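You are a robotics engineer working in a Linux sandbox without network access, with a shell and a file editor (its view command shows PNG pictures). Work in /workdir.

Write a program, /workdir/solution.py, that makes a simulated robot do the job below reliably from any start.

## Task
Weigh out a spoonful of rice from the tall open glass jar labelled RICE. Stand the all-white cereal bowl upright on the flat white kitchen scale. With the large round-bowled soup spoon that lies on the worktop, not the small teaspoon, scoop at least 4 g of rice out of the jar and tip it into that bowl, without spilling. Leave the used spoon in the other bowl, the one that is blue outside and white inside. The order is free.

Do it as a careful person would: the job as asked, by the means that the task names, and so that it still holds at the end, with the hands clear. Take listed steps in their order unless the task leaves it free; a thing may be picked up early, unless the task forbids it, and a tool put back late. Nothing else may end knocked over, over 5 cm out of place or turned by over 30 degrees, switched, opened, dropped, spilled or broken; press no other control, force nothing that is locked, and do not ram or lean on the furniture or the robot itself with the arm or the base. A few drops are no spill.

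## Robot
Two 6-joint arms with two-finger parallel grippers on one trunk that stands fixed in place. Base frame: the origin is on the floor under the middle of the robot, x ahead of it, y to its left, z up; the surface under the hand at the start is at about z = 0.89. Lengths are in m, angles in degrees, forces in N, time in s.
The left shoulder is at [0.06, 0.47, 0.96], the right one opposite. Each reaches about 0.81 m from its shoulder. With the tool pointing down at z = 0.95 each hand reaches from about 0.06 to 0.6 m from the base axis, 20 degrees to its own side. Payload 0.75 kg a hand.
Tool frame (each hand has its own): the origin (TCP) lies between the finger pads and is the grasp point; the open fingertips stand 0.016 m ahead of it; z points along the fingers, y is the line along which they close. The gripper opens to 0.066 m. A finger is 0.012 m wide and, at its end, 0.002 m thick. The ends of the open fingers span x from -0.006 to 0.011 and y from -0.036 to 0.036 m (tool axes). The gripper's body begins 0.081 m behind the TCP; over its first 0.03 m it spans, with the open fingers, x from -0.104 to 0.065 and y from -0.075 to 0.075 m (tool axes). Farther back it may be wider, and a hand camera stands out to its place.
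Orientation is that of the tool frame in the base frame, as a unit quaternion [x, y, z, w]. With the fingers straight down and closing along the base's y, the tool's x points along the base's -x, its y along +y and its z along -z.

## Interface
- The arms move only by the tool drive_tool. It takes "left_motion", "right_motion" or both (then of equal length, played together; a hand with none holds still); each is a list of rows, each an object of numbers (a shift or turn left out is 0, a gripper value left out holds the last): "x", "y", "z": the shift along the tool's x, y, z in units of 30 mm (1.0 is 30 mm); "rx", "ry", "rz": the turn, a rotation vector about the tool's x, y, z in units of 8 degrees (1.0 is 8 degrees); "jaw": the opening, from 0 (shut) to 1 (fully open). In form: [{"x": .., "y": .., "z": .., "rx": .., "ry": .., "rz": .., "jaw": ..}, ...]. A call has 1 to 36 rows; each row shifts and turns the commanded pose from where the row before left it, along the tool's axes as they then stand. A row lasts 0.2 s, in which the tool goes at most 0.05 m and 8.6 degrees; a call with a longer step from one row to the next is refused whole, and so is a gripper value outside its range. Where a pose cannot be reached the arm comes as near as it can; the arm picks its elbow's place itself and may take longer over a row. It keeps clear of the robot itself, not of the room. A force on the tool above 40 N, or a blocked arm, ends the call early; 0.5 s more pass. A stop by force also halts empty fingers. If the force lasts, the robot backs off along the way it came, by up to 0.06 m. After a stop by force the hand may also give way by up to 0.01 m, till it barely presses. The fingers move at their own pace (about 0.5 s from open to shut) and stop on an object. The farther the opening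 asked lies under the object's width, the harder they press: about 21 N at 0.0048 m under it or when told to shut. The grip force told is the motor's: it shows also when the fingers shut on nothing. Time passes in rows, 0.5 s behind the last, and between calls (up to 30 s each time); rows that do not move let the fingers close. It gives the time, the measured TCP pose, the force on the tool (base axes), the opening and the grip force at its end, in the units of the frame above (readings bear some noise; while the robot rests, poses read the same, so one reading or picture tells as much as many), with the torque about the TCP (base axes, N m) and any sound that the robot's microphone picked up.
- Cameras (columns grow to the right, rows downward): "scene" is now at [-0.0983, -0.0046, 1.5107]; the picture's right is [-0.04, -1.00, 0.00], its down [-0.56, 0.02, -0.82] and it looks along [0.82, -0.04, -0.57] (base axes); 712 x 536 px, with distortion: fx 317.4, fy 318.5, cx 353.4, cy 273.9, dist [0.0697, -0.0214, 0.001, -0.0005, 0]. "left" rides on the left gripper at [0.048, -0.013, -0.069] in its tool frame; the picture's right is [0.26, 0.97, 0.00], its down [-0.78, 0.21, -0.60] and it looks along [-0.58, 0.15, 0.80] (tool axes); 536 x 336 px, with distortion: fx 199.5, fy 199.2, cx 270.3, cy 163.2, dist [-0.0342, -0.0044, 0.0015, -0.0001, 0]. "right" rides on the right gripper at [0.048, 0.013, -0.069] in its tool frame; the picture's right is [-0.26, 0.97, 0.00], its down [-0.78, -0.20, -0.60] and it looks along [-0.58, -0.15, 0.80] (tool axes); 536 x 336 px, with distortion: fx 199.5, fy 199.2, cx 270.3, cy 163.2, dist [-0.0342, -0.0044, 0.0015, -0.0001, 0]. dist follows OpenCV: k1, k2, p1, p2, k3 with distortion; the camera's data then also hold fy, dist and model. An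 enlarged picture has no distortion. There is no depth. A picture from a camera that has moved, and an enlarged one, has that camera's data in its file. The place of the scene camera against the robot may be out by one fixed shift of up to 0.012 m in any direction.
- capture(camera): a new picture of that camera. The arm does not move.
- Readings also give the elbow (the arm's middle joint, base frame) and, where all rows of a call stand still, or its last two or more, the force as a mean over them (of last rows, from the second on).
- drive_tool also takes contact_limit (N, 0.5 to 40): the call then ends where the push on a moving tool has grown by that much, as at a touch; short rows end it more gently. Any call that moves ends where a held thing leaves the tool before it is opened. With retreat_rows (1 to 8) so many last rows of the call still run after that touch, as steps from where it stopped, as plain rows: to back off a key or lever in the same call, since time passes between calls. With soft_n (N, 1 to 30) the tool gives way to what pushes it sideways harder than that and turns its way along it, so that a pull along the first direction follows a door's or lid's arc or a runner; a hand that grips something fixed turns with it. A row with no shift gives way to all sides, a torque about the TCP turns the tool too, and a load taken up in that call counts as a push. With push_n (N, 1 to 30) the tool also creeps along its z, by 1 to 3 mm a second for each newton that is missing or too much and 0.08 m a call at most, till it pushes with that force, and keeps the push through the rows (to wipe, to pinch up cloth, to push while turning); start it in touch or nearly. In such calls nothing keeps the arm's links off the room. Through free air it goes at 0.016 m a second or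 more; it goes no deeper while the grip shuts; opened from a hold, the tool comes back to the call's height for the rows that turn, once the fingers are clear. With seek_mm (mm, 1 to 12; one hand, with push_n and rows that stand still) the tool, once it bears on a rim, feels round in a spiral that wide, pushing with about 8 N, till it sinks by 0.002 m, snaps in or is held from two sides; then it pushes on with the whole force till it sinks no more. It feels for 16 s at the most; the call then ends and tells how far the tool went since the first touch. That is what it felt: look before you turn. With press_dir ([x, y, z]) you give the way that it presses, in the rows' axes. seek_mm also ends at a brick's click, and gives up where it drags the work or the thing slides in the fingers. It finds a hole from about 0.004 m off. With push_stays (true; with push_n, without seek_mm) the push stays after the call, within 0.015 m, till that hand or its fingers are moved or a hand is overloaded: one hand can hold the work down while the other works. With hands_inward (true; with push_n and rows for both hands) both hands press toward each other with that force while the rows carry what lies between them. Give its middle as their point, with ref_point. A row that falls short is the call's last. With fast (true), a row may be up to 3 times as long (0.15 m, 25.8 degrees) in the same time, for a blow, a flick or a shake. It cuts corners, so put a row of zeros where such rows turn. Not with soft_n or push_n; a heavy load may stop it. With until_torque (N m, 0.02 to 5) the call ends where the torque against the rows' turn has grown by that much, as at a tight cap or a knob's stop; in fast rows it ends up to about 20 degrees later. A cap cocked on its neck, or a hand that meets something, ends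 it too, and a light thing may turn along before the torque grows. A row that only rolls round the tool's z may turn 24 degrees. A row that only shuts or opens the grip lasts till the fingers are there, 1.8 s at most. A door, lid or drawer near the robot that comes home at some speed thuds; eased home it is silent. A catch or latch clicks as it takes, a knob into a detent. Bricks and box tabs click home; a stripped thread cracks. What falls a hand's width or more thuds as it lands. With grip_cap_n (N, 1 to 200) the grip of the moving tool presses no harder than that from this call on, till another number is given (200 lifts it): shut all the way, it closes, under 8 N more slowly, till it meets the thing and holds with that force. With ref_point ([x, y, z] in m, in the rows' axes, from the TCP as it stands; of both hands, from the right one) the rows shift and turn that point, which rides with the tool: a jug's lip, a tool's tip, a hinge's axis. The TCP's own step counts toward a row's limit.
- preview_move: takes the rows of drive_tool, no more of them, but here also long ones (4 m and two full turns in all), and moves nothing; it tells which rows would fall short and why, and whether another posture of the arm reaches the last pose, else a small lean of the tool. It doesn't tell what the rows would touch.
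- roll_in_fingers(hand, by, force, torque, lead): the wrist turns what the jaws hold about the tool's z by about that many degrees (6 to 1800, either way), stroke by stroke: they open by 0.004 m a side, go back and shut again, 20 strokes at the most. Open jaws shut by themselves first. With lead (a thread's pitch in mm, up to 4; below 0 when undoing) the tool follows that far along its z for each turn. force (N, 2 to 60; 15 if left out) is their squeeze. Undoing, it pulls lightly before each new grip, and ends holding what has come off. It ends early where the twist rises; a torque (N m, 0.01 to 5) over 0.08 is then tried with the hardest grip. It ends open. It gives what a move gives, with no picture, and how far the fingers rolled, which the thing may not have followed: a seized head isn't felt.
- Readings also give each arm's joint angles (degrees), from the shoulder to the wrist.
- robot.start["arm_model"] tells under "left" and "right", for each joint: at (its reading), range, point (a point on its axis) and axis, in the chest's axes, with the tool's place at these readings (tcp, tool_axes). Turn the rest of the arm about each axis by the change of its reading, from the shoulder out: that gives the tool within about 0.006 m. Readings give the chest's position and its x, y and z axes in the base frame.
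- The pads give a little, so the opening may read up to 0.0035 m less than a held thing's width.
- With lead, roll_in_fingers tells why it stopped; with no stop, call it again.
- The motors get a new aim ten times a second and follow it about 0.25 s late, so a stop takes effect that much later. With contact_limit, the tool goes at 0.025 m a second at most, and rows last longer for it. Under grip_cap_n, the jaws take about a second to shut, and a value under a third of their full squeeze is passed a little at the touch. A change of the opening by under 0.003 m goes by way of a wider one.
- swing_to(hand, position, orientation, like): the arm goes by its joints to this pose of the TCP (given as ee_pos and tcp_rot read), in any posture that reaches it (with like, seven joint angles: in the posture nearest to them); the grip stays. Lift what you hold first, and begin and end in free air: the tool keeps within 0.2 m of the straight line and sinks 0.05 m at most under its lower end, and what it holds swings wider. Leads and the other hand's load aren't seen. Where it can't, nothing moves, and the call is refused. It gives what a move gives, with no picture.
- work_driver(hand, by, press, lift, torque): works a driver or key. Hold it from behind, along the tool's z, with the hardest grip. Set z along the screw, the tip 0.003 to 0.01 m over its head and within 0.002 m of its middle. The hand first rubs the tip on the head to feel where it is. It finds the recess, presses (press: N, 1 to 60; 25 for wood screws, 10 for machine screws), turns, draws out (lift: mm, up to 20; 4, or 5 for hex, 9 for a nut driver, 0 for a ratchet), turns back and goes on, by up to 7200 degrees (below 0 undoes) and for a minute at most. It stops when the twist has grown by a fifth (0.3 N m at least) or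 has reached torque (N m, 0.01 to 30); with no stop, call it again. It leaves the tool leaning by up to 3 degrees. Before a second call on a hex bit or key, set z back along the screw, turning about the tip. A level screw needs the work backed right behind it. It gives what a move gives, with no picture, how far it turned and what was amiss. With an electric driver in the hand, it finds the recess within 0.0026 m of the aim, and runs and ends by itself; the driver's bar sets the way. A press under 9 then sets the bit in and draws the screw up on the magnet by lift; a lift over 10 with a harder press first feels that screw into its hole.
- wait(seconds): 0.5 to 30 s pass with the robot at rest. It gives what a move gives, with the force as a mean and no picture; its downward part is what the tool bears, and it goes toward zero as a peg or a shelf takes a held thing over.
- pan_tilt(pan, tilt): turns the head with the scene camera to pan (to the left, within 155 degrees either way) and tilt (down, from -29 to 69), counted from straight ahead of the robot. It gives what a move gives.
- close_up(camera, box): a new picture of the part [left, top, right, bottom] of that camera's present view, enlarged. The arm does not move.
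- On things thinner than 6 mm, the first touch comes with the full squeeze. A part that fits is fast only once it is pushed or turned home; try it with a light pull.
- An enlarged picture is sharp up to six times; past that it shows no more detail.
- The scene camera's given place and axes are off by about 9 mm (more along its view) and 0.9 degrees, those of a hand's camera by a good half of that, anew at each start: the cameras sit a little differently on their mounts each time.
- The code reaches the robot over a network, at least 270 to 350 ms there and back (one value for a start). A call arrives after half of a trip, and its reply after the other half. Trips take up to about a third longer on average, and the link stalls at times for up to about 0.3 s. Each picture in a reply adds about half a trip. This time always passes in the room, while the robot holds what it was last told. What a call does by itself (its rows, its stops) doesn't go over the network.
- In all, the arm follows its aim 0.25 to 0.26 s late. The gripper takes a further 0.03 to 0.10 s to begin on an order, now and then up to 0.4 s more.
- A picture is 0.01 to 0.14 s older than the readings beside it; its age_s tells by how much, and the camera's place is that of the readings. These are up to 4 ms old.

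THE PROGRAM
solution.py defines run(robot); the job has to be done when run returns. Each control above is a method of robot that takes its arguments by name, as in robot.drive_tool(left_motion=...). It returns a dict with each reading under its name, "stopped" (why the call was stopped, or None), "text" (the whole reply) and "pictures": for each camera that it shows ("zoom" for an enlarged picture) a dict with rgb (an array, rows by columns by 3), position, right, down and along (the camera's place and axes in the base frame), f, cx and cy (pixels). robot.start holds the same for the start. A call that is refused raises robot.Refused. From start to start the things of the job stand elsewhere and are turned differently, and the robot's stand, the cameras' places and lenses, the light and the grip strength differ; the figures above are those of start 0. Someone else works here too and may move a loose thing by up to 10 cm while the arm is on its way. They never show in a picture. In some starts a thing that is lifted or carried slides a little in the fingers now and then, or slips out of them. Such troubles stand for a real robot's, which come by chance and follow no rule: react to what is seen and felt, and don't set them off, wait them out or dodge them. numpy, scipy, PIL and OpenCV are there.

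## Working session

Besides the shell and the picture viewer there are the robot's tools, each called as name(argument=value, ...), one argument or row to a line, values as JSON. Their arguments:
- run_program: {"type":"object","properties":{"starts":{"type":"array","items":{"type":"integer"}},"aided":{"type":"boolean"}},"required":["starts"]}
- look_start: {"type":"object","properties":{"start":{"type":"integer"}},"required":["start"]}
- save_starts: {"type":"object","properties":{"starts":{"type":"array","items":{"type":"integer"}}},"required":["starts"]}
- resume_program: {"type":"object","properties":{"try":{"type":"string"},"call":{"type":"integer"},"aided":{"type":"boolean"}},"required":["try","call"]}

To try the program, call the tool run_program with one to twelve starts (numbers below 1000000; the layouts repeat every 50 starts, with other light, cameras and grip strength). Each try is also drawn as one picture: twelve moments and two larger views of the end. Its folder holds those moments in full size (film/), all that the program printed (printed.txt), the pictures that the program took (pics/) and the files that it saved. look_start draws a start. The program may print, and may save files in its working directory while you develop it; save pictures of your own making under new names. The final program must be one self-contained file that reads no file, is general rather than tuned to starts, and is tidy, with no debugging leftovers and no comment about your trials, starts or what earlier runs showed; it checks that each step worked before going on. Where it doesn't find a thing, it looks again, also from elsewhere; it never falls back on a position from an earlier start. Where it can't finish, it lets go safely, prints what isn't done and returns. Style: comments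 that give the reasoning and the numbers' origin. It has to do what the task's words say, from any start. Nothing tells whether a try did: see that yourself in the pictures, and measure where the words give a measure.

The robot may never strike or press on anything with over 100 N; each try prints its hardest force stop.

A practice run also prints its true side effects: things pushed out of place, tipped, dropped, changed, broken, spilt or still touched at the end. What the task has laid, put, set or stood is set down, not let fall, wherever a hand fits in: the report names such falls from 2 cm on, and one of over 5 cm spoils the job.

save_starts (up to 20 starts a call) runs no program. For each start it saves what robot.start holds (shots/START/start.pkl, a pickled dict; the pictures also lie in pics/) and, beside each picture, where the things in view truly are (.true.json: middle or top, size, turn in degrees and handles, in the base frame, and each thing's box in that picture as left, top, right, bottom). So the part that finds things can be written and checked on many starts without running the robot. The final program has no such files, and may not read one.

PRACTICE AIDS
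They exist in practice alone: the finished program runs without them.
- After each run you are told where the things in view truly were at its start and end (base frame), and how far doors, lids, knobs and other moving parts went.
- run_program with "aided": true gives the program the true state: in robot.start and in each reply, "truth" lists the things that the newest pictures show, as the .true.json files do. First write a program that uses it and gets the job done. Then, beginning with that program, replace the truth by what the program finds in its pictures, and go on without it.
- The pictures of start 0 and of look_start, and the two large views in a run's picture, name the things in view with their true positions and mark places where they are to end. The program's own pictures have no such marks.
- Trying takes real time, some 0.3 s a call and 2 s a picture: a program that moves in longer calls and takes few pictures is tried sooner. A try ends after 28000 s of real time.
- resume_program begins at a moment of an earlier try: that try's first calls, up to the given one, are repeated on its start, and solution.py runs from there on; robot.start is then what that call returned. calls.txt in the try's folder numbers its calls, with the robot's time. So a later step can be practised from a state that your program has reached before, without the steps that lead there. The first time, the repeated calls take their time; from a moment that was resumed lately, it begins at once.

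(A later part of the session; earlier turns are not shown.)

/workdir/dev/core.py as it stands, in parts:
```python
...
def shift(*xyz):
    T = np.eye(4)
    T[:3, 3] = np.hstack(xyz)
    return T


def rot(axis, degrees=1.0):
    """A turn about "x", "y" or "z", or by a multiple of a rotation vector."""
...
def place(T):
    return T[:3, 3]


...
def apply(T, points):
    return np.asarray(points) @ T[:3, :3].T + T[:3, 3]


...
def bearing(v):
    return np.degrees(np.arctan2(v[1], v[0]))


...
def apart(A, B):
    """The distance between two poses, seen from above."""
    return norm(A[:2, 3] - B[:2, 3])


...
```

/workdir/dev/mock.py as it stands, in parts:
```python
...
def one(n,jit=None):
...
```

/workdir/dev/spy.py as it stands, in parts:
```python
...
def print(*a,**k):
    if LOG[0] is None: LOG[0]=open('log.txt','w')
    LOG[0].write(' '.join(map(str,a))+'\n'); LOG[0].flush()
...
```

```bash
cd /workdir; cat dev/src/e_eyes.py; cat dev/mock.py; cat dev/m3.py; ls runs/052_start3138; cat runs/052_start3138/printed.txt; tail -n +1 runs/052_start3138/calls.txt | head -100
```

```text
# ------------------------------------------------------------ finding things

# turn, roll: how far it may be turned or lie on its side, either way; least: the
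# support that a true find has; test: what tells it from other things of its shape.
Kind = namedtuple("Kind", "shape height turn roll least test")
KINDS = {
    "white bowl": Kind(bowl_shape, BOWL_HEIGHT, 0, 0, 0.40, lambda view, T: blueness(view, T) < 0.15),
    "blue bowl": Kind(bowl_shape, BOWL_HEIGHT, 0, 0, 0.40, lambda view, T: blueness(view, T) > 0.15),
    "jar": Kind(jar_shape, RING_HEIGHT, 0, 0, 0.40, lambda view, T: graininess(view, T) > 0.1),
    "scale": Kind(scale_shape, SCALE_HEIGHT, 45, 0, 0.40, lambda view, T: True),
    "spoon": Kind(spoon_shape, DISH[2], 180, 18, 0.55, lambda view, T: darkness(view, T) < 0.72),
}
RIMS = {"jar": ring_shape, "white bowl": bowl_shape, "blue bowl": bowl_shape}
# Where things are looked for, as middle and half size: as far as both hands reach, or the left one.
WORKTOP, LEFT_WORKTOP = ((0.48, 0.0), (0.30, 0.62)), ((0.47, 0.3), (0.25, 0.33))


def around(shape, T, margin):
    """Points that enclose a thing's outline with a margin."""
    outline = apply(T, shape(apply(inv(T), (0, 0, 1.5)))[:, :3])
    return np.vstack([outline + margin * side for side in np.r_[np.eye(3), -np.eye(3)]])


class Eyes:
    """The cameras, and where the things were last seen."""

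    def __init__(self, robot):
        self.robot = robot
        self.offset = np.zeros(3)  # from the scene camera's given place to its true one
        self.wide, self.seen = {}, {}
        self.forget_calibration()

    def forget_calibration(self):
        self.fix = {"scene": shift(self.offset), "left": np.eye(4), "right": np.eye(4)}
        self.calibrated = False

    def move_camera(self, camera, by):
        self.fix[camera] = by @ self.fix[camera]
        self.wide[camera] = View(self.wide[camera].picture, self.fix[camera])

    def correct(self, error):
        """Shift the scene camera, and with it the second eye and, along the worktop, what they have seen."""
        self.offset = self.offset + error
        self.seen.update({name: shift(error[:2], 0) @ T for name, T in self.seen.items()})
        for camera in ("scene", "right") if self.calibrated else ("scene",):
            self.move_camera(camera, shift(error))

    def turn_head(self, pan, tilt):
        self.robot.pan_tilt(pan=pan, tilt=tilt)
        self.forget_calibration()

    def look(self, camera):
        self.wide[camera] = View(self.robot.capture(camera=camera)["pictures"][camera], self.fix[camera])
        return self.wide[camera]

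    def close_up(self, camera, points):
        """An enlarged picture of the points, from a camera that hasn't moved since its last look."""
        reply = self.robot.close_up(camera=camera, box=self.wide[camera].box_round(points))
        return View(reply["pictures"]["zoom"], self.fix[camera])

    def search(self, name, camera):
        """Look for a thing all over the worktop; tell whether it was found."""
        kind, wide = KINDS[name], self.wide[camera]
        z = TABLE + kind.height
        lean = 2 if camera == "scene" else 6  # how far that camera's axes may be off
        middle, half = LEFT_WORKTOP if name == "spoon" else WORKTOP
        if name == "spoon" and camera == "scene":  # its handle is thinner than a pixel of the whole picture
            wide = self.close_up(camera, lattice(*np.c_[np.subtract(middle, half), np.add(middle, half)], (z,)))
        likely = fit([wide], kind.shape, shift(middle, z), (*half, 0, 0, 0, kind.turn),
                     coarse=0.007, fine=0.002, tries=30000 + 600 * kind.turn)
        for _, rough in [f for f in likely if kind.test(wide, f[1])][:4]:
            view = self.close_up(camera, around(kind.shape, rough, 0.025))
            support, T = fit([view], kind.shape, rough, (0.03, 0.03, 0.03, lean + kind.roll, lean, min(kind.turn, 8)))[0]
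            if support > kind.least and kind.test(view, T):
                if (name, camera) == ("scale", "scene"):  # large enough to tell the camera's true height
                    self.correct(np.array([0, 0, z - T[2, 3]]))
                    T[2, 3] = z
                # Its height is known better than its distance.
                ray = place(T) - view.eye
                self.seen[name] = shift(view.eye + ray * (z - view.eye[2]) / ray[2]) @ rot("z", bearing(T[:2, 0]))
                return True
        return False

    def posts(self, but=()):
        """The things as upright cylinders to keep clear of."""
        posts = []
        for name, T in self.seen.items():
            if name in but or name == "spoon":
                continue
            if name == "scale":
                posts += [(*apply(T, (x, 0, 0))[:2], 0.1, T[2, 3]) for x in (-0.06, 0.025)]
            else:
                posts.append((*T[:2, 3], JAR_RADIUS, JAR_TOP) if name == "jar" else (*T[:2, 3], BOWL_RADIUS, T[2, 3]))
        return np.reshape(posts, (-1, 4))

    def clutter(self):
        """Posts for whatever else darkens the worktop near the spoon, taken to be as tall as a mug."""
        view, spoon = self.wide["scene"], self.seen["spoon"]
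        steps = np.arange(-0.4, 0.4, 0.015)
        cells = lattice(steps, steps, (TABLE,)) + place(spoon) * (1, 1, 0)
        cells = cells[cells[:, 0] > self.front_edge() + 0.04]  # the floor is dark too
        grey = view.sample(cv2.blur(view.rgb, (5, 5)), cells).mean(1)
        cells = cells[(0 < grey) & (grey < 0.5 * np.median(grey[norm(cells - place(spoon), axis=1) < 0.2]))]
        known = np.r_[self.posts(), [(*apply(spoon, (x, 0, 0))[:2], 0.02, TABLE) for x in np.linspace(0, -0.15, 6)]]
        for share in np.linspace(0, 0.3, 12):  # leave out what the known things hide
            cells = cells[distance_to(cells + share * (view.eye - cells), known) > 0.02]
        return np.c_[cells[:, :2], np.tile((0.01, TABLE + 0.1), (len(cells), 1))]

    def front_edge(self):
        """The worktop reaches at least as far forward as the scale that stands on it."""
        return apply(self.seen["scale"], (SCALE_FRONT, 0, 0))[0]

    def calibrate(self):
        """Make the scene camera and the right hand's camera agree, by the three rims that both see.

        The rims are level and of known size and height, which leaves only a common
        shift and turn along the worktop open; the cameras' given poses settle that.
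        """
        self.forget_calibration()
        cameras, names, sightings = ("scene", "right"), list(RIMS), []
        for c, camera in enumerate(cameras):
            eye, lean = self.look(camera).eye, (2, 7)[c]
            for n, name in enumerate(names):
                doubt = 0.03 + np.radians(lean) * norm(place(self.seen[name]) - eye)
                view = self.close_up(camera, around(RIMS[name], self.seen[name], doubt))
                spread = (doubt, doubt, doubt, lean, lean, 0)
                support, T = fit([view], RIMS[name], self.seen[name], spread, tries=60000)[0]
                if support > 0.35:
                    sightings.append((c, n, T))
        if len(sightings) < 2 * len(names):
            raise Setback("the two cameras don't both see the jar and the bowls")
        eyes = [self.wide[camera].eye for camera in cameras]

        def unpack(x):
            fixes = [shift(eye + p[:3]) @ rot(p[3:]) @ shift(-eye) for eye, p in zip(eyes, x[:12].reshape(2, 6))]
            return fixes, [shift(d, 0) @ self.seen[name] for name, d in zip(names, x[12:].reshape(-1, 2))]

        def misfits(x):
            fixes, rims = unpack(x)
            out = [x[:12] / np.repeat([0.009, 0.9, 0.012, 4], 3)]  # how far each camera's pose tends to be off
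            for c, n, T in sightings:
                miss, ray = apply(fixes[c], place(T)) - place(rims[n]), unit(place(T) - eyes[c])
                # A rim's direction is seen to 0.5 mm, its distance to 10 mm, its tilt to 1 degree.
                out += [(miss - 0.95 * ray * (miss @ ray)) / 0.0005, (fixes[c] @ T)[:2, 2] / np.radians(1)]
            return np.hstack(out)

        result = least_squares(misfits, np.zeros(12 + 2 * len(names)))
        if np.abs(result.fun).max() > 5:
            raise Setback("the two cameras disagree")
        fixes, rims = unpack(result.x)
        self.seen.update(zip(names, rims))
        for camera, fix in zip(cameras, fixes):
            self.move_camera(camera, fix)
        self.calibrated = True

    def spoon_at(self, name, shape, guesses, doubt):
        """The held spoon's pose over a rim, within doubt (m) of a guess, or None; the rim must still be in place."""
        rim = self.seen[name]
        points = np.vstack([around(RIMS[name], rim, 0.015)] + [around(shape, guess, doubt) for guess in guesses])
        views = [self.close_up(camera, points) for camera in ("scene", "right")]
        support, T = fit(views, RIMS[name], rim, (0.015, 0.015, 0, 0, 0, 0), tries=1000)[0]
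        if support < 0.4:
            raise Setback(f"the {name} is no longer where it was")
        self.seen[name] = T
        spread = doubt * np.array([1, 1, 1, 900, 400, 400])  # a spoon rolls more easily than it turns
        support = -1
        for guess in guesses:  # the first is the likeliest: another has to fit clearly better
            found = fit(views, shape, guess, spread, tries=40000)[0]
            if found[0] > support + 0.1:
                support, T = found
        # One camera alone doesn't tell its distance. Where rice is at stake, each has to show it well.
        both = name == "blue bowl" or min(view.shows(shape, T) for view in views) > 0.45
        return T if support > 0.4 and both else None

    def roll_between_fingers(self, guess):
        """How far the spoon between the left hand's open fingers is rolled against a guess.

        The dish is seen edge-on, and its rim is easily mistaken for the worktop's far edge.
        So only poses are tried in which the handle passes between the fingers.
        """
        self.look("left")
        guess = guess @ shift(0, 0, -0.005)  # the fingertips have been eased off the worktop
        view = self.close_up("left", around(held_spoon_shape, guess, 0.012))
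        support, T = fit([view], end_on_spoon_shape, guess, (0.014, 0.01, 0.01, 22, 6, 5), coarse=0.001, fine=0.0004,
                         tries=100000, pivot=(GRIP_X, 0, -0.004))[0]
        return roll_of(inv(guess) @ T) if support > 0.45 else 0.0

    def sees_spoon_near(self, guess):
        view = self.close_up("scene", around(spoon_shape, guess, 0.04))
        return fit([view], spoon_shape, guess, (0.025, 0.025, 0.02, 25, 10, 30), tries=60000)[0][0] > 0.4

    def read_scale(self, camera):
        """The grams on the display, or None."""
        self.look(camera)
        view = self.close_up(camera, around(display_shape, self.seen["scale"], 0.02))
        support, T = fit([view], display_shape, self.seen["scale"], (0.03, 0.03, 0.02, 0, 0, 4))[0]
        return grams_on(view, T) if support > 0.6 else None

"""kinematic mock: checks planning logic for all layouts"""
import os,sys,pickle,json,time,traceback
import core
from core import *
from feas import layout
np.set_printoptions(precision=4,suppress=True,linewidth=200)
class Robot:
    class Refused(Exception): pass
    def __init__(s,n,jit=None):
        s.start=pickle.load(open(f'/workdir/shots/{n}/start.pkl','rb')); L=layout(n)
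        s.T={'white bowl':shift(L['W'][:2],.951),'blue bowl':shift(L['B'][:2],.951),'jar':shift(L['jar'][:2],1.0325),'scale':shift(L['pan']),'spoon':shift(L['sp'][:2],.9035)@rot('z',L['yaw'])@shift(.064,0,0)}
        if jit is not None: jit(s.T)
        s.mug=(L['pan'][0]+.232,L['pan'][1]+.64)
        s.arm={h:Arm(s,h) for h in('left','right')}; s.held={}; s.gap=dict(left=.066,right=.066); s.t=0; s.calls=0; s.pinches=0; s.minc=1; s.maxroll=0
    def reply(s):
        r={'stopped':None}; s.calls+=1
        for h,a in s.arm.items():
            r[h+'_ee_pos']=place(a.pose);r[h+'_tcp_rot']=Rotation.from_matrix(a.pose[:3,:3]).as_quat();r[h+'_finger_gap']=s.gap[h];r[h+'_finger_force']=25;r[h+'_joint angles']=np.insert(a.joints*a.signs,2,0)
        return r
    def setp(s,h,T,q):
        a=s.arm[h]; a.pose=T;a.joints=q
        if h in s.held: s.T[s.held[h][0]]=T@s.held[h][1]
        s.minc=min(s.minc,a.clearance([T],[(*s.T['jar'][:2,3],.045,1.048),(*s.mug,.04,.985)]) if apart(T@shift(0,0,0),s.T['jar'])>.125 else 1)
    def swing_to(s,hand,position,orientation,like):
        a=s.arm[hand]; q=np.delete(like,2)*a.signs
        for p in np.linspace(a.joints,q,10): s.setp(hand,a.tool_at(p),p)
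        s.t+=2.5; return s.reply()
    def pan_tilt(s,**k): return s.reply()
    def drive_tool(s,push_n=None,press_dir=None,**k):
        (key,rows),=k.items(); h=key[:-7]; a=s.arm[h]; assert 1<=len(rows)<=36
        for r in rows:
            d=np.array([r[c] for c in 'xyz'])*.03; w=np.array([r[c] for c in('rx','ry','rz')])*8
            assert norm(d)<=.05 and norm(w)<=8.6,(d,w)
            T=a.pose@shift(d)@rot(w); q=a.solve(T,a.joints[3],0); q=a.solve(T,None,0) if q is None else q; assert q is not None
            s.maxroll=max(s.maxroll,abs(q[3]-a.joints[3])); s.minp=min(getattr(s,'minp',99),abs(q[4])); s.setp(h,T,q)
            if 'jaw' in r:
                n='spoon' if h=='left' else 'white bowl'
                if r['jaw']==0: s.gap[h]=.0076; s.pinches+=(h not in s.held); s.held.setdefault(h,(n,inv(T)@s.T[n]))
                else: s.gap[h]=.066*r['jaw']; s.held.pop(h,None)
        if push_n:
            dz=apply(a.pose,(.008,0,.016))[2]-.89 if h=='left' else s.T['white bowl'][2,3]-.969
            T=shift(0,0,-min(dz,.02))@a.pose; s.setp(h,T,a.solve(T,a.joints[3],0))
        s.t+=.2*len(rows)+1; return s.reply()
class MEyes(Eyes):
    def look(s,c):
        class V: eye=np.array([-.1,0,1.5])
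        s.wide[c]=V; return V
    def search(s,name,camera):
        T=s.robot.T[name]; eye=np.array([-.1,0,1.5]); ray=place(T)-eye; z=TABLE+KINDS[name].height
        s.seen[name]=shift(eye+ray*(z-eye[2])/ray[2])@rot('z',bearing(T[:2,0])); return True
    def move_camera(s,*a): pass
    def clutter(s): return np.array([(*s.robot.mug,.05,.99)])
    def calibrate(s): s.calibrated=True
    def spoon_at(s,name,guess,spread,*a): return s.robot.T['spoon']
    def roll_between_fingers(s,g): return float(os.environ.get('ROLL',0))
    def sees_spoon_near(s,g): return True
    def read_scale(s,*a): s.n=getattr(s,'n',-1)+1; return 254+6*s.n
core.Eyes=MEyes
Job.steer=lambda s,arm,shape,thing,*a,**k: thing
core.fit=lambda v,sh,g,*a,**k:[(.9,g)]
def one(n,jit=None):
    r=Robot(n,jit); j=Job(r); t=time.time(); info=[]
    bp=j.best_path; j.best_path=lambda *a,**k:(info.append(bp(*a,**k)),info[-1])[1]
    sp=core.scoop_path; sc=j.scoop; j.scoop=lambda:(sc(),info.append(j.steepest_scoop(j.hold)))
    pp=j.pinch_spoon; j.pinch_spoon=lambda g,p,**k:(info.append(('lean',round(np.degrees(np.arcsin(g[0,2]))),int(g[1,1]))),pp(g,p,**k))
    sq=j.square_grip
    def square(p):
        sq(p); info.append('tilt %.0f'%roll_of(j.left.pose)); r.T['spoon']=j.left.pose@j.hold; r.held['left']=('spoon',j.hold)
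    j.square_grip=square
    try: j.carry_on(); res='ok' if j.carry_on() else 'again'
    except Setback as e: res='FAIL '+str(e)+' '+str([f.name for f in traceback.extract_tb(e.__traceback__)][2:])
    print(n,res,'pinches',r.pinches-1,info,'t',int(r.t),'calls',r.calls,'minc',round(r.minc,3),'roll/row',int(r.maxroll),'minp',int(r.minp),'cpu',round(time.time()-t),flush=True)
if __name__=='__main__':
    for n in (map(int,sys.argv[1:]) if sys.argv[1:] else range(50)): one(n)
"""python3 m3.py thing n0 n1: mock with one thing moved by 3..10 cm"""
import mock,sys
from mock import *
name=sys.argv[1]
R={'white bowl':.065,'blue bowl':.065,'jar':.045}
def pts(n,T):
    if n=='spoon': return [(*apply(T,(x,0,0))[:2],r) for x,r in((0,.024),(-.05,.005),(-.1,.005),(-.15,.005))]
    if n=='scale': return [(*apply(T,(x,y,0))[:2],.03) for x in(-.1,-.03,.06) for y in(-.055,.055)]
    return [(*T[:2,3],R[n])]
for k in range(int(sys.argv[2]),int(sys.argv[3])):
    rng=np.random.default_rng(k); out=[]
    def jit(T):
        front=T['scale'][0,3]-.14
        for _ in range(500):
            a=rng.uniform(0,6.283); d=rng.uniform(.03,.1); N=shift(d*np.cos(a),d*np.sin(a),0)@T[name]
            if name=='spoon': N=N@shift(-.06,0,0)@rot('z',rng.uniform(-15,15))@shift(.06,0,0)
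            if all(p[0]-p[2]>front for p in pts(name,N)) and all(np.hypot(p[0]-q[0],p[1]-q[1])>p[2]+q[2]+.02 for o in T if o!=name for p in pts(name,N) for q in pts(o,T[o])):
                T[name]=N; print(k,'move',np.round([d*np.cos(a),d*np.sin(a)],3),end=' '); return
    one(k%50,jit)
calls.txt
film
film.png
pics
printed.txt
solution.py
Looking again: the spoon is no longer where it was.
Looking again: the left hand lost its hold.
Looking again: there is no room to take the spoon.
Looking again: there is no room to take the spoon.
Looking again: there is no room to take the spoon.
Looking again: there is no room to take the spoon.
Looking again: there is no room to take the spoon.
Looking again: there is no room to take the spoon.
Looking again: there is no room to take the spoon.
Looking again: there is no room to take the spoon.
Looking again: there is no room to take the spoon.
Looking again: there is no room to take the spoon.
Looking again: there is no room to take the spoon.
Looking again: there is no room to take the spoon.
Not done: only 0 g of rice are in the white bowl.
Not done: the spoon doesn't lie in the blue bowl.
1 2.9 s swing_to
2 6.0 s swing_to
3 7.4 s pan_tilt
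4 7.7 s capture
5 8.9 s close_up
6 9.8 s capture
7 11.0 s close_up
8 11.7 s capture
9 12.7 s close_up
10 13.3 s capture
11 14.2 s close_up
12 16.2 s drive_tool
13 18.2 s swing_to
14 18.6 s capture
15 21.4 s drive_tool
16 21.7 s capture
17 24.4 s drive_tool
18 26.2 s drive_tool
19 28.5 s drive_tool
20 32.6 s drive_tool
21 32.9 s capture
22 33.9 s close_up
23 35.5 s drive_tool
24 37.0 s drive_tool
25 39.8 s drive_tool
26 42.6 s drive_tool
27 45.4 s drive_tool
28 48.1 s drive_tool
29 50.1 s drive_tool
30 52.9 s swing_to
31 53.2 s capture
32 54.1 s close_up
33 54.7 s capture
34 55.3 s close_up
35 58.3 s drive_tool
36 61.0 s swing_to
37 61.4 s capture
38 62.0 s close_up
39 62.7 s close_up
40 63.5 s close_up
41 64.3 s capture
42 64.8 s close_up
43 65.5 s close_up
44 66.3 s close_up
45 67.2 s capture
46 67.8 s close_up
47 68.8 s close_up
48 70.8 s drive_tool
49 73.2 s swing_to
50 73.5 s capture
51 76.2 s drive_tool
52 78.6 s drive_tool
53 81.3 s swing_to
54 83.8 s swing_to
55 85.1 s pan_tilt
56 85.4 s capture
57 86.4 s close_up
58 87.2 s capture
59 88.3 s close_up
60 89.0 s capture
61 89.9 s close_up
62 90.6 s capture
63 91.4 s close_up
64 92.1 s capture
65 92.7 s close_up
66 94.6 s drive_tool
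67 97.4 s swing_to
68 97.7 s capture
69 98.3 s close_up
70 99.1 s close_up
71 99.9 s close_up
72 100.7 s capture
73 101.2 s close_up
74 101.9 s close_up
75 102.6 s close_up
76 103.6 s capture
77 104.2 s close_up
78 105.2 s close_up
79 108.3 s drive_tool
80 110.8 s swing_to
81 111.1 s capture
82 113.9 s swing_to
83 116.5 s swing_to
84 116.8 s capture
85 118.6 s drive_tool
86 120.2 s drive_tool
87 123.1 s drive_tool
88 125.9 s drive_tool
89 126.9 s drive_tool
90 128.7 s drive_tool
91 130.5 s drive_tool
92 130.8 s capture
93 131.4 s close_up
94 133.6 s drive_tool
95 134.8 s drive_tool
96 137.8 s drive_tool
97 140.6 s drive_tool
98 141.6 s drive_tool
99 143.4 s drive_tool
100 145.9 s drive_tool
```

View /workdir/runs/052_start3138/film.png

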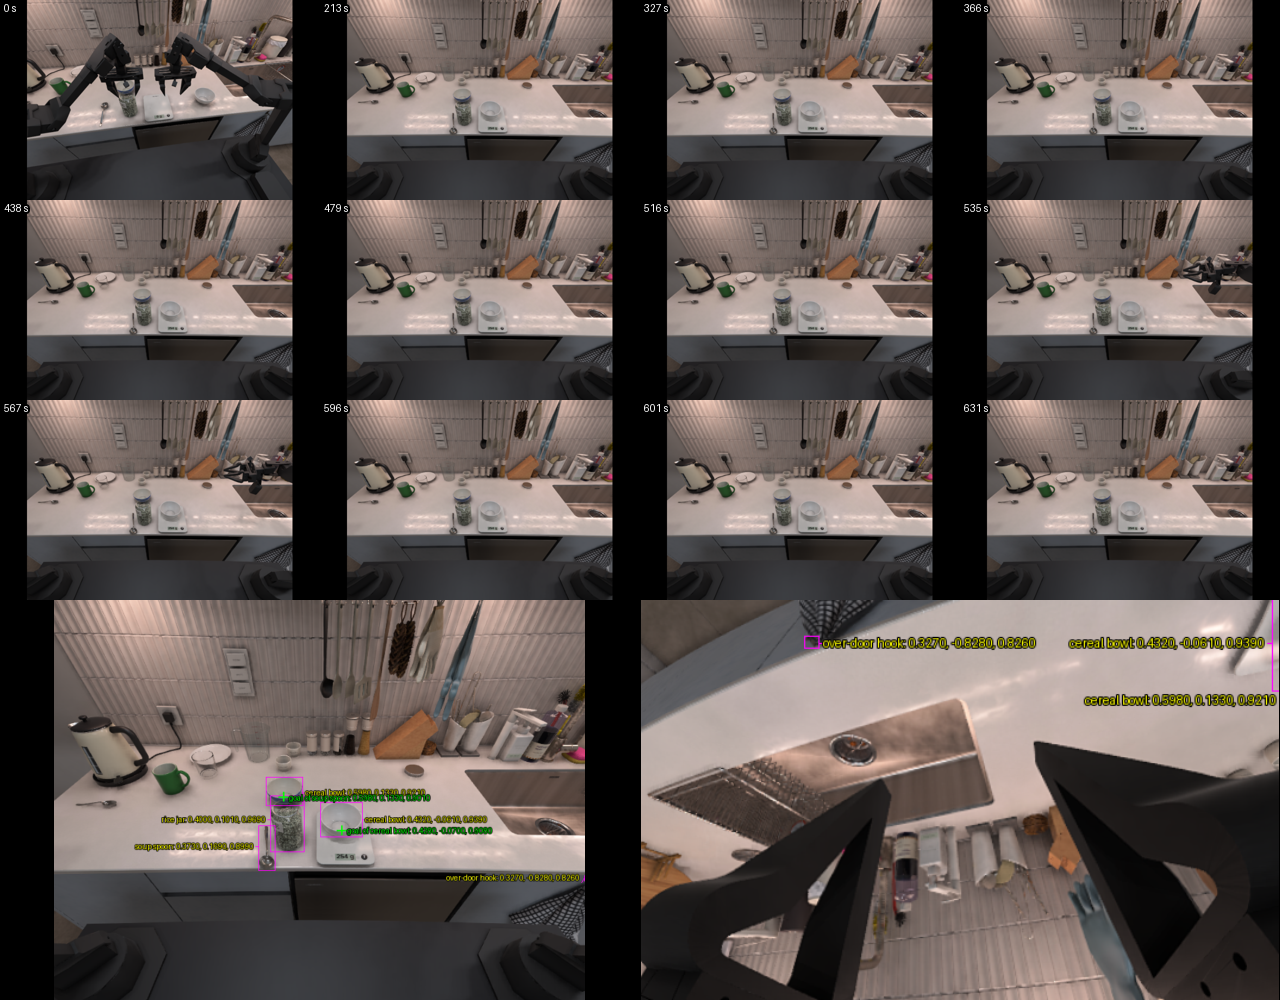

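```bash
cd /workdir; sed -n 100,150p runs/052_start3138/calls.txt; ls runs/052_start3138/film; ls runs/052_start3138/pics | sed -n 55,100p; cat dev/feas.py | head -40; cat dev/wrapper.py
```

```text
100 145.9 s drive_tool
101 147.7 s wait
102 150.1 s drive_tool
103 151.6 s swing_to
104 153.0 s swing_to
105 155.1 s drive_tool
106 157.9 s drive_tool
107 160.6 s drive_tool
108 162.8 s drive_tool
109 165.5 s swing_to
110 168.5 s swing_to
111 169.8 s pan_tilt
112 170.1 s capture
113 171.1 s close_up
114 171.9 s capture
115 173.0 s close_up
116 173.7 s capture
117 174.6 s close_up
118 175.3 s capture
119 176.2 s close_up
120 176.8 s capture
121 177.4 s close_up
122 179.3 s drive_tool
123 182.1 s swing_to
124 182.4 s capture
125 183.0 s close_up
126 183.7 s close_up
127 184.5 s close_up
128 185.2 s capture
129 185.8 s close_up
130 186.5 s close_up
131 187.1 s close_up
132 188.1 s capture
133 188.7 s close_up
134 189.7 s close_up
135 191.8 s drive_tool
136 194.8 s swing_to
137 195.1 s capture
138 198.0 s drive_tool
139 200.4 s drive_tool
140 203.2 s swing_to
141 206.2 s swing_to
142 207.4 s pan_tilt
143 207.8 s capture
144 208.8 s close_up
145 209.6 s capture
146 210.7 s close_up
147 211.4 s capture
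148 212.2 s close_up
149 212.8 s capture
150 213.7 s close_up
00_0s.png
01_213s.png
02_327s.png
03_366s.png
04_438s.png
05_479s.png
06_516s.png
07_535s.png
08_567s.png
09_596s.png
10_601s.png
11_631s.png
053_scene.json
053_scene.png
054_zoom.json
054_zoom.png
055_zoom.json
055_zoom.png
059_left.json
059_left.png
067_scene.json
067_scene.png
068_zoom.json
068_zoom.png
069_scene.json
069_scene.png
070_zoom.json
070_zoom.png
071_scene.json
071_scene.png
072_zoom.json
072_zoom.png
073_scene.json
073_scene.png
074_zoom.json
074_zoom.png
075_scene.json
075_scene.png
076_zoom.json
076_zoom.png
080_scene.json
080_scene.png
081_zoom.json
081_zoom.png
082_zoom.json
082_zoom.png
083_zoom.json
083_zoom.png
084_right.json
084_right.png
085_zoom.json
085_zoom.png
086_zoom.json
086_zoom.png
087_zoom.json
087_zoom.png
088_scene.json
088_scene.png
from mo import *
import json
def azi(v): return np.degrees(np.arctan2(v[1],v[0]))
def layout(s):
    th={}
    for c in ('scene','left','right'):
        for x in json.load(open(f'/workdir/shots/{s}/pics/000_{c}.true.json'))['things']:
            n=x['name']
            if n=='cereal bowl': n='W' if x['centre'][1]<-0.1 else 'B'
            th[n]=x
    f=lambda n: np.array(th[n].get('centre',th[n].get('top')))
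    return dict(W=f('W'),B=f('B'),jar=f('rice jar'),pan=f('kitchen scale pan'),sp=f('soup spoon'),yaw=th['soup spoon']['yaw'])
g=np.array(np.meshgrid(np.linspace(-.104,.065,7),np.linspace(-.075,.075,6),[-.081,-.111])).reshape(3,-1).T
g=np.r_[g,np.array(np.meshgrid(np.linspace(-.104,.04,5),[-.04,0,.04],[-.15,-.2])).reshape(3,-1).T,np.array(np.meshgrid([-.025,.025],[-.04,.04],[-.055])).reshape(3,-1).T,[[.06,0,-.06]]]
def clear(T,obs):
    P=g@T[:3,:3].T+T[:3,3]; c=P[:,2].min()-0.89+0.01
    for (x,y,r,top) in obs:
        a=np.hypot(P[:,0]-x,P[:,1]-y)-r; b=P[:,2]-top
        c=min(c,np.where((a>0)&(b>0),np.hypot(a,b),np.maximum(a,b)).min())
    return c
def ok(T):
    q=ik('left',T)
    w=np.linalg.norm(T[:3,3]-0.2*T[:3,2]-[.06,.47,.96])
    return q is not None and w<0.59 and 12<q[5]<120 and abs(q[6])<165 and abs(q[4])<165 and q[3]<170
if __name__=='__main__':
  tau=50
  Rg=rot('y',-tau)@DOWN
  G=pose(np.array([-0.1,0,-0.015])-Rg@np.array([0.008,0,0.016]),Rg)  # tool in spoon-bowl frame
  for s in range(50):
    L=layout(s); jar=L['jar']; sh=np.array([.06,.47,0])
    obs=[(*jar[:2],.045,1.048),(*L['B'][:2],.065,.952),(*L['pan'][:2],.065,.97),(*L['pan'][:2],.12,.908)]
    S=pose([*L['sp'][:2],0.906],rot('z',L['yaw']))@pose([.065,0,0])
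    direct=(ok(S@G),round(clear(S@G,obs),3))
    rad=azi(jar-sh); best=None
    for pm in (55,52,49,46,43,40,37):
        J=pose([*jar[:2],1.048],rot('z',rad))
        zc=0.005-0.05*np.tan(np.radians(pm))+0.007/np.cos(np.radians(pm))
        if all(ok(J@pose([a,0,z],rot('y',p))@G) for a,z,p in ((0,.035,pm-20),(0,-.005,pm-8),(0.006,-.03,pm),(.016,zc,pm),(0,0.04,-12))): best=pm;break
    pours=[]
    for az in range(-120,61,10):
import sys; sys.path.insert(0,'/workdir/dev')
import spy
def run(robot): spy.run(robot)
```

```bash
cd /workdir; for d in runs/04[0-9]_* runs/05*; do if grep -q "lost its hold" $d/printed.txt; then echo "$d $(grep -c 'lost its hold' $d/printed.txt) $(grep -h 'lost its hold' $d/printed.txt | grep -o 'left\|right' | tr '\n' ' ') | $(grep -c 'Not done' $d/printed.txt)"; fi; done; ls -d runs/04[0-9]_* runs/05* | wc -l; nproc
```

```text
runs/042_start315 2 left left  | 0
runs/044_start2005 2 left left  | 0
runs/046_start409 1 left  | 0
runs/046_start414 2 left left  | 0
runs/047_start421 1 left  | 0
runs/047_start422 1 left  | 2
runs/047_start428 1 left  | 0
runs/048_start436 1 left  | 0
runs/049_start446 1 left  | 0
runs/049_start502 1 left  | 0
runs/050_start3000 1 left  | 0
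runs/050_start3004 1 left  | 0
runs/051_start3067 2 left left  | 2
runs/052_start3138 1 left  | 2
113
2
```

```bash
cd /workdir/dev; cat > m4.py <<'EOF'
"""python3 m4.py n0 n1: mock with the spoon fallen somewhere between its place and the jar, any yaw"""
import mock,sys
from mock import *
R={'white bowl':.065,'blue bowl':.05,'jar':.045}
def pts(n,T):
    if n=='spoon': return [(*apply(T,(x,0,0))[:2],r) for x,r in((0,.024),(-.05,.005),(-.075,.005),(-.1,.005),(-.125,.005),(-.15,.005))]
    if n=='scale': return [(*apply(T,(x,y,0))[:2],.03) for x in(-.1,-.065,-.03,.015,.06) for y in(-.055,.055)]
    return [(*T[:2,3],R[n])]
def jitter(k):
    rng=np.random.default_rng(k)
    def jit(T):
        front=T['scale'][0,3]-.14
        if k==3138: T['spoon']=shift(.373,.169,.9035)@rot('z',-171)@shift(.064,0,0); return
        for _ in range(500):
            c=place(T['spoon'])+rng.uniform(0,1)*(place(T['jar'])-place(T['spoon']))+rng.normal(0,.03,3)
            N=shift(c[:2],.9035)@rot('z',rng.uniform(-180,180))@shift(.05,0,0)
            P=pts('spoon',N)
            gaps=[np.hypot(p[0]-q[0],p[1]-q[1])-p[2]-q[2] for o in T if o!='spoon' for p in P for q in pts(o,T[o])]
            if all(p[0]>front for p in P) and min(gaps)>.003:
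                T['spoon']=N; print(k,'gap %.3f'%min(gaps),'gripgap %.3f'%(apart(N@shift(-.085,0,0),T['jar'])-.045),'yaw %d'%bearing(N[:2,0]),end=' | '); return
    return jit
if __name__=='__main__':
    for k in range(int(sys.argv[1]),int(sys.argv[2])): one(k%50,jitter(k))
EOF
time python3 m4.py 3138 3139; (timeout 500 python3 m4.py 0 50 > /tmp/m4a.txt 2>&1 &) ; timeout 500 python3 m4.py 50 100 > /tmp/m4b.txt 2>&1; sleep 5; cat /tmp/m4a.txt /tmp/m4b.txt | wc -l; grep -h FAIL /tmp/m4a.txt /tmp/m4b.txt | cut -c1-150
```

```text
38 FAIL there is no room to take the spoon ['take_spoon', 'turn_spoon'] pinches 0 [] t 54 calls 28 minc 0.048 roll/row 1 minp 44 cpu 0
100
0 gap 0.022 gripgap 0.031 yaw 112 | 0 FAIL there is no room to take the spoon ['take_spoon', 'turn_spoon'] pinches 0 [] t 53 calls 28 minc 0.108 roll/
3 gap 0.004 gripgap 0.010 yaw 85 | 3 FAIL there is no room to take the spoon ['take_spoon', 'turn_spoon'] pinches 0 [] t 55 calls 28 minc 0.071 roll/r
4 gap 0.005 gripgap 0.025 yaw 39 | 4 FAIL there is no room to take the spoon ['take_spoon', 'turn_spoon'] pinches 0 [] t 55 calls 28 minc 0.074 roll/r
5 gap 0.023 gripgap 0.048 yaw 64 | 5 FAIL there is no room to take the spoon ['take_spoon', 'turn_spoon'] pinches 0 [] t 55 calls 28 minc 0.081 roll/r
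7 gap 0.007 gripgap 0.020 yaw -71 | 7 FAIL there is no room to take the spoon ['take_spoon', 'turn_spoon'] pinches 0 [] t 52 calls 27 minc 0.147 roll/
8 gap 0.026 gripgap 0.030 yaw 133 | 8 FAIL there is no room to take the spoon ['take_spoon', 'turn_spoon'] pinches 0 [] t 54 calls 28 minc 0.059 roll/
9 gap 0.013 gripgap 0.045 yaw 137 | 9 FAIL there is no room to take the spoon ['take_spoon', 'turn_spoon'] pinches 0 [] t 54 calls 28 minc 0.071 roll/
13 gap 0.032 gripgap 0.039 yaw -152 | 13 FAIL there is no room to take the spoon ['take_spoon', 'turn_spoon'] pinches 0 [] t 57 calls 29 minc 0.059 ro
14 gap 0.027 gripgap 0.035 yaw 26 | 14 FAIL there is no room to take the spoon ['take_spoon', 'turn_spoon'] pinches 0 [] t 54 calls 28 minc 0.087 roll
17 gap 0.003 gripgap 0.077 yaw -174 | 17 FAIL there is no room to take the spoon ['take_spoon', 'turn_spoon'] pinches 0 [] t 53 calls 28 minc 0.074 ro
18 gap 0.027 gripgap 0.032 yaw 169 | 18 FAIL there is no room to take the spoon ['take_spoon', 'turn_spoon'] pinches 0 [] t 56 calls 28 minc 0.053 rol
23 gap 0.033 gripgap 0.070 yaw 129 | 23 FAIL there is no room to take the spoon ['take_spoon', 'turn_spoon'] pinches 0 [] t 58 calls 30 minc 0.083 rol
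26 gap 0.031 gripgap 0.046 yaw 156 | 26 FAIL there is no room to take the spoon ['take_spoon', 'turn_spoon'] pinches 0 [] t 54 calls 28 minc 0.061 rol
27 gap 0.017 gripgap 0.041 yaw 155 | 27 FAIL there is no room to take the spoon ['take_spoon', 'turn_spoon'] pinches 0 [] t 55 calls 29 minc 0.13 roll
30 gap 0.010 gripgap 0.020 yaw 32 | 30 FAIL there is no room to take the spoon ['take_spoon', 'turn_spoon'] pinches 0 [] t 51 calls 27 minc 0.123 roll
37 gap 0.028 gripgap 0.036 yaw -141 | 37 FAIL there is no room to take the spoon ['take_spoon', 'turn_spoon'] pinches 0 [] t 62 calls 32 minc 0.106 ro
38 gap 0.031 gripgap 0.039 yaw 120 | 38 FAIL there is no room to take the spoon ['take_spoon', 'turn_spoon'] pinches 0 [] t 54 calls 28 minc 0.093 rol
41 gap 0.017 gripgap 0.025 yaw 43 | 41 FAIL there is no room to take the spoon ['take_spoon', 'turn_spoon'] pinches 0 [] t 55 calls 28 minc 0.074 roll
47 gap 0.013 gripgap 0.092 yaw -110 | 47 FAIL there is no room to take the spoon ['take_spoon', 'turn_spoon'] pinches 0 [] t 57 calls 29 minc 0.096 ro
55 gap 0.005 gripgap 0.187 yaw -150 | 5 FAIL there is no room to take the spoon ['take_spoon', 'turn_spoon'] pinches 0 [] t 52 calls 27 minc 0.147 rol
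56 gap 0.024 gripgap 0.030 yaw 15 | 6 FAIL there is no room to take the spoon ['take_spoon', 'turn_spoon'] pinches 0 [] t 55 calls 28 minc 0.072 roll/
58 gap 0.029 gripgap 0.055 yaw 124 | 8 FAIL there is no room to take the spoon ['take_spoon', 'turn_spoon'] pinches 0 [] t 54 calls 28 minc 0.077 roll
61 gap 0.006 gripgap 0.087 yaw -93 | 11 FAIL there is no room to take the spoon ['take_spoon', 'turn_spoon'] pinches 0 [] t 54 calls 29 minc 0.102 rol
63 gap 0.016 gripgap 0.072 yaw -107 | 13 FAIL there is no room to take the spoon ['take_spoon', 'turn_spoon'] pinches 0 [] t 52 calls 27 minc 0.142 ro
68 gap 0.012 gripgap 0.057 yaw 171 | 18 FAIL there is no room to take the spoon ['take_spoon', 'turn_spoon'] pinches 0 [] t 53 calls 27 minc 0.146 rol
73 gap 0.015 gripgap 0.068 yaw 140 | 23 FAIL there is no room to take the spoon ['take_spoon', 'turn_spoon'] pinches 0 [] t 58 calls 30 minc 0.08 roll
74 gap 0.019 gripgap 0.041 yaw 166 | 24 FAIL there is no room to take the spoon ['take_spoon', 'turn_spoon'] pinches 0 [] t 52 calls 27 minc 0.141 rol
77 gap 0.005 gripgap 0.044 yaw 133 | 27 FAIL there is no room to take the spoon ['take_spoon', 'turn_spoon'] pinches 0 [] t 55 calls 29 minc 0.13 roll
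81 gap 0.035 gripgap 0.042 yaw -19 | 31 FAIL there is no room to take the spoon ['take_spoon', 'turn_spoon'] pinches 0 [] t 57 calls 30 minc 0.063 rol
84 gap 0.033 gripgap 0.037 yaw 31 | 34 FAIL there is no room to take the spoon ['take_spoon', 'turn_spoon'] pinches 0 [] t 53 calls 28 minc 0.074 roll
85 gap 0.008 gripgap 0.030 yaw 136 | 35 FAIL there is no room to take the spoon ['take_spoon', 'turn_spoon'] pinches 0 [] t 54 calls 28 minc 0.036 rol
86 gap 0.009 gripgap 0.047 yaw -47 | 36 FAIL there is no room to take the spoon ['take_spoon', 'turn_spoon'] pinches 0 [] t 54 calls 28 minc 0.06 roll
89 gap 0.035 gripgap 0.042 yaw 14 | 39 FAIL there is no room to take the spoon ['take_spoon', 'turn_spoon'] pinches 0 [] t 54 calls 28 minc 0.068 roll
91 gap 0.012 gripgap 0.029 yaw 120 | 41 FAIL there is no room to take the spoon ['take_spoon', 'turn_spoon'] pinches 0 [] t 55 calls 28 minc 0.036 rol
real	0m0.968s
user	0m0.934s
sys	0m0.097s
```

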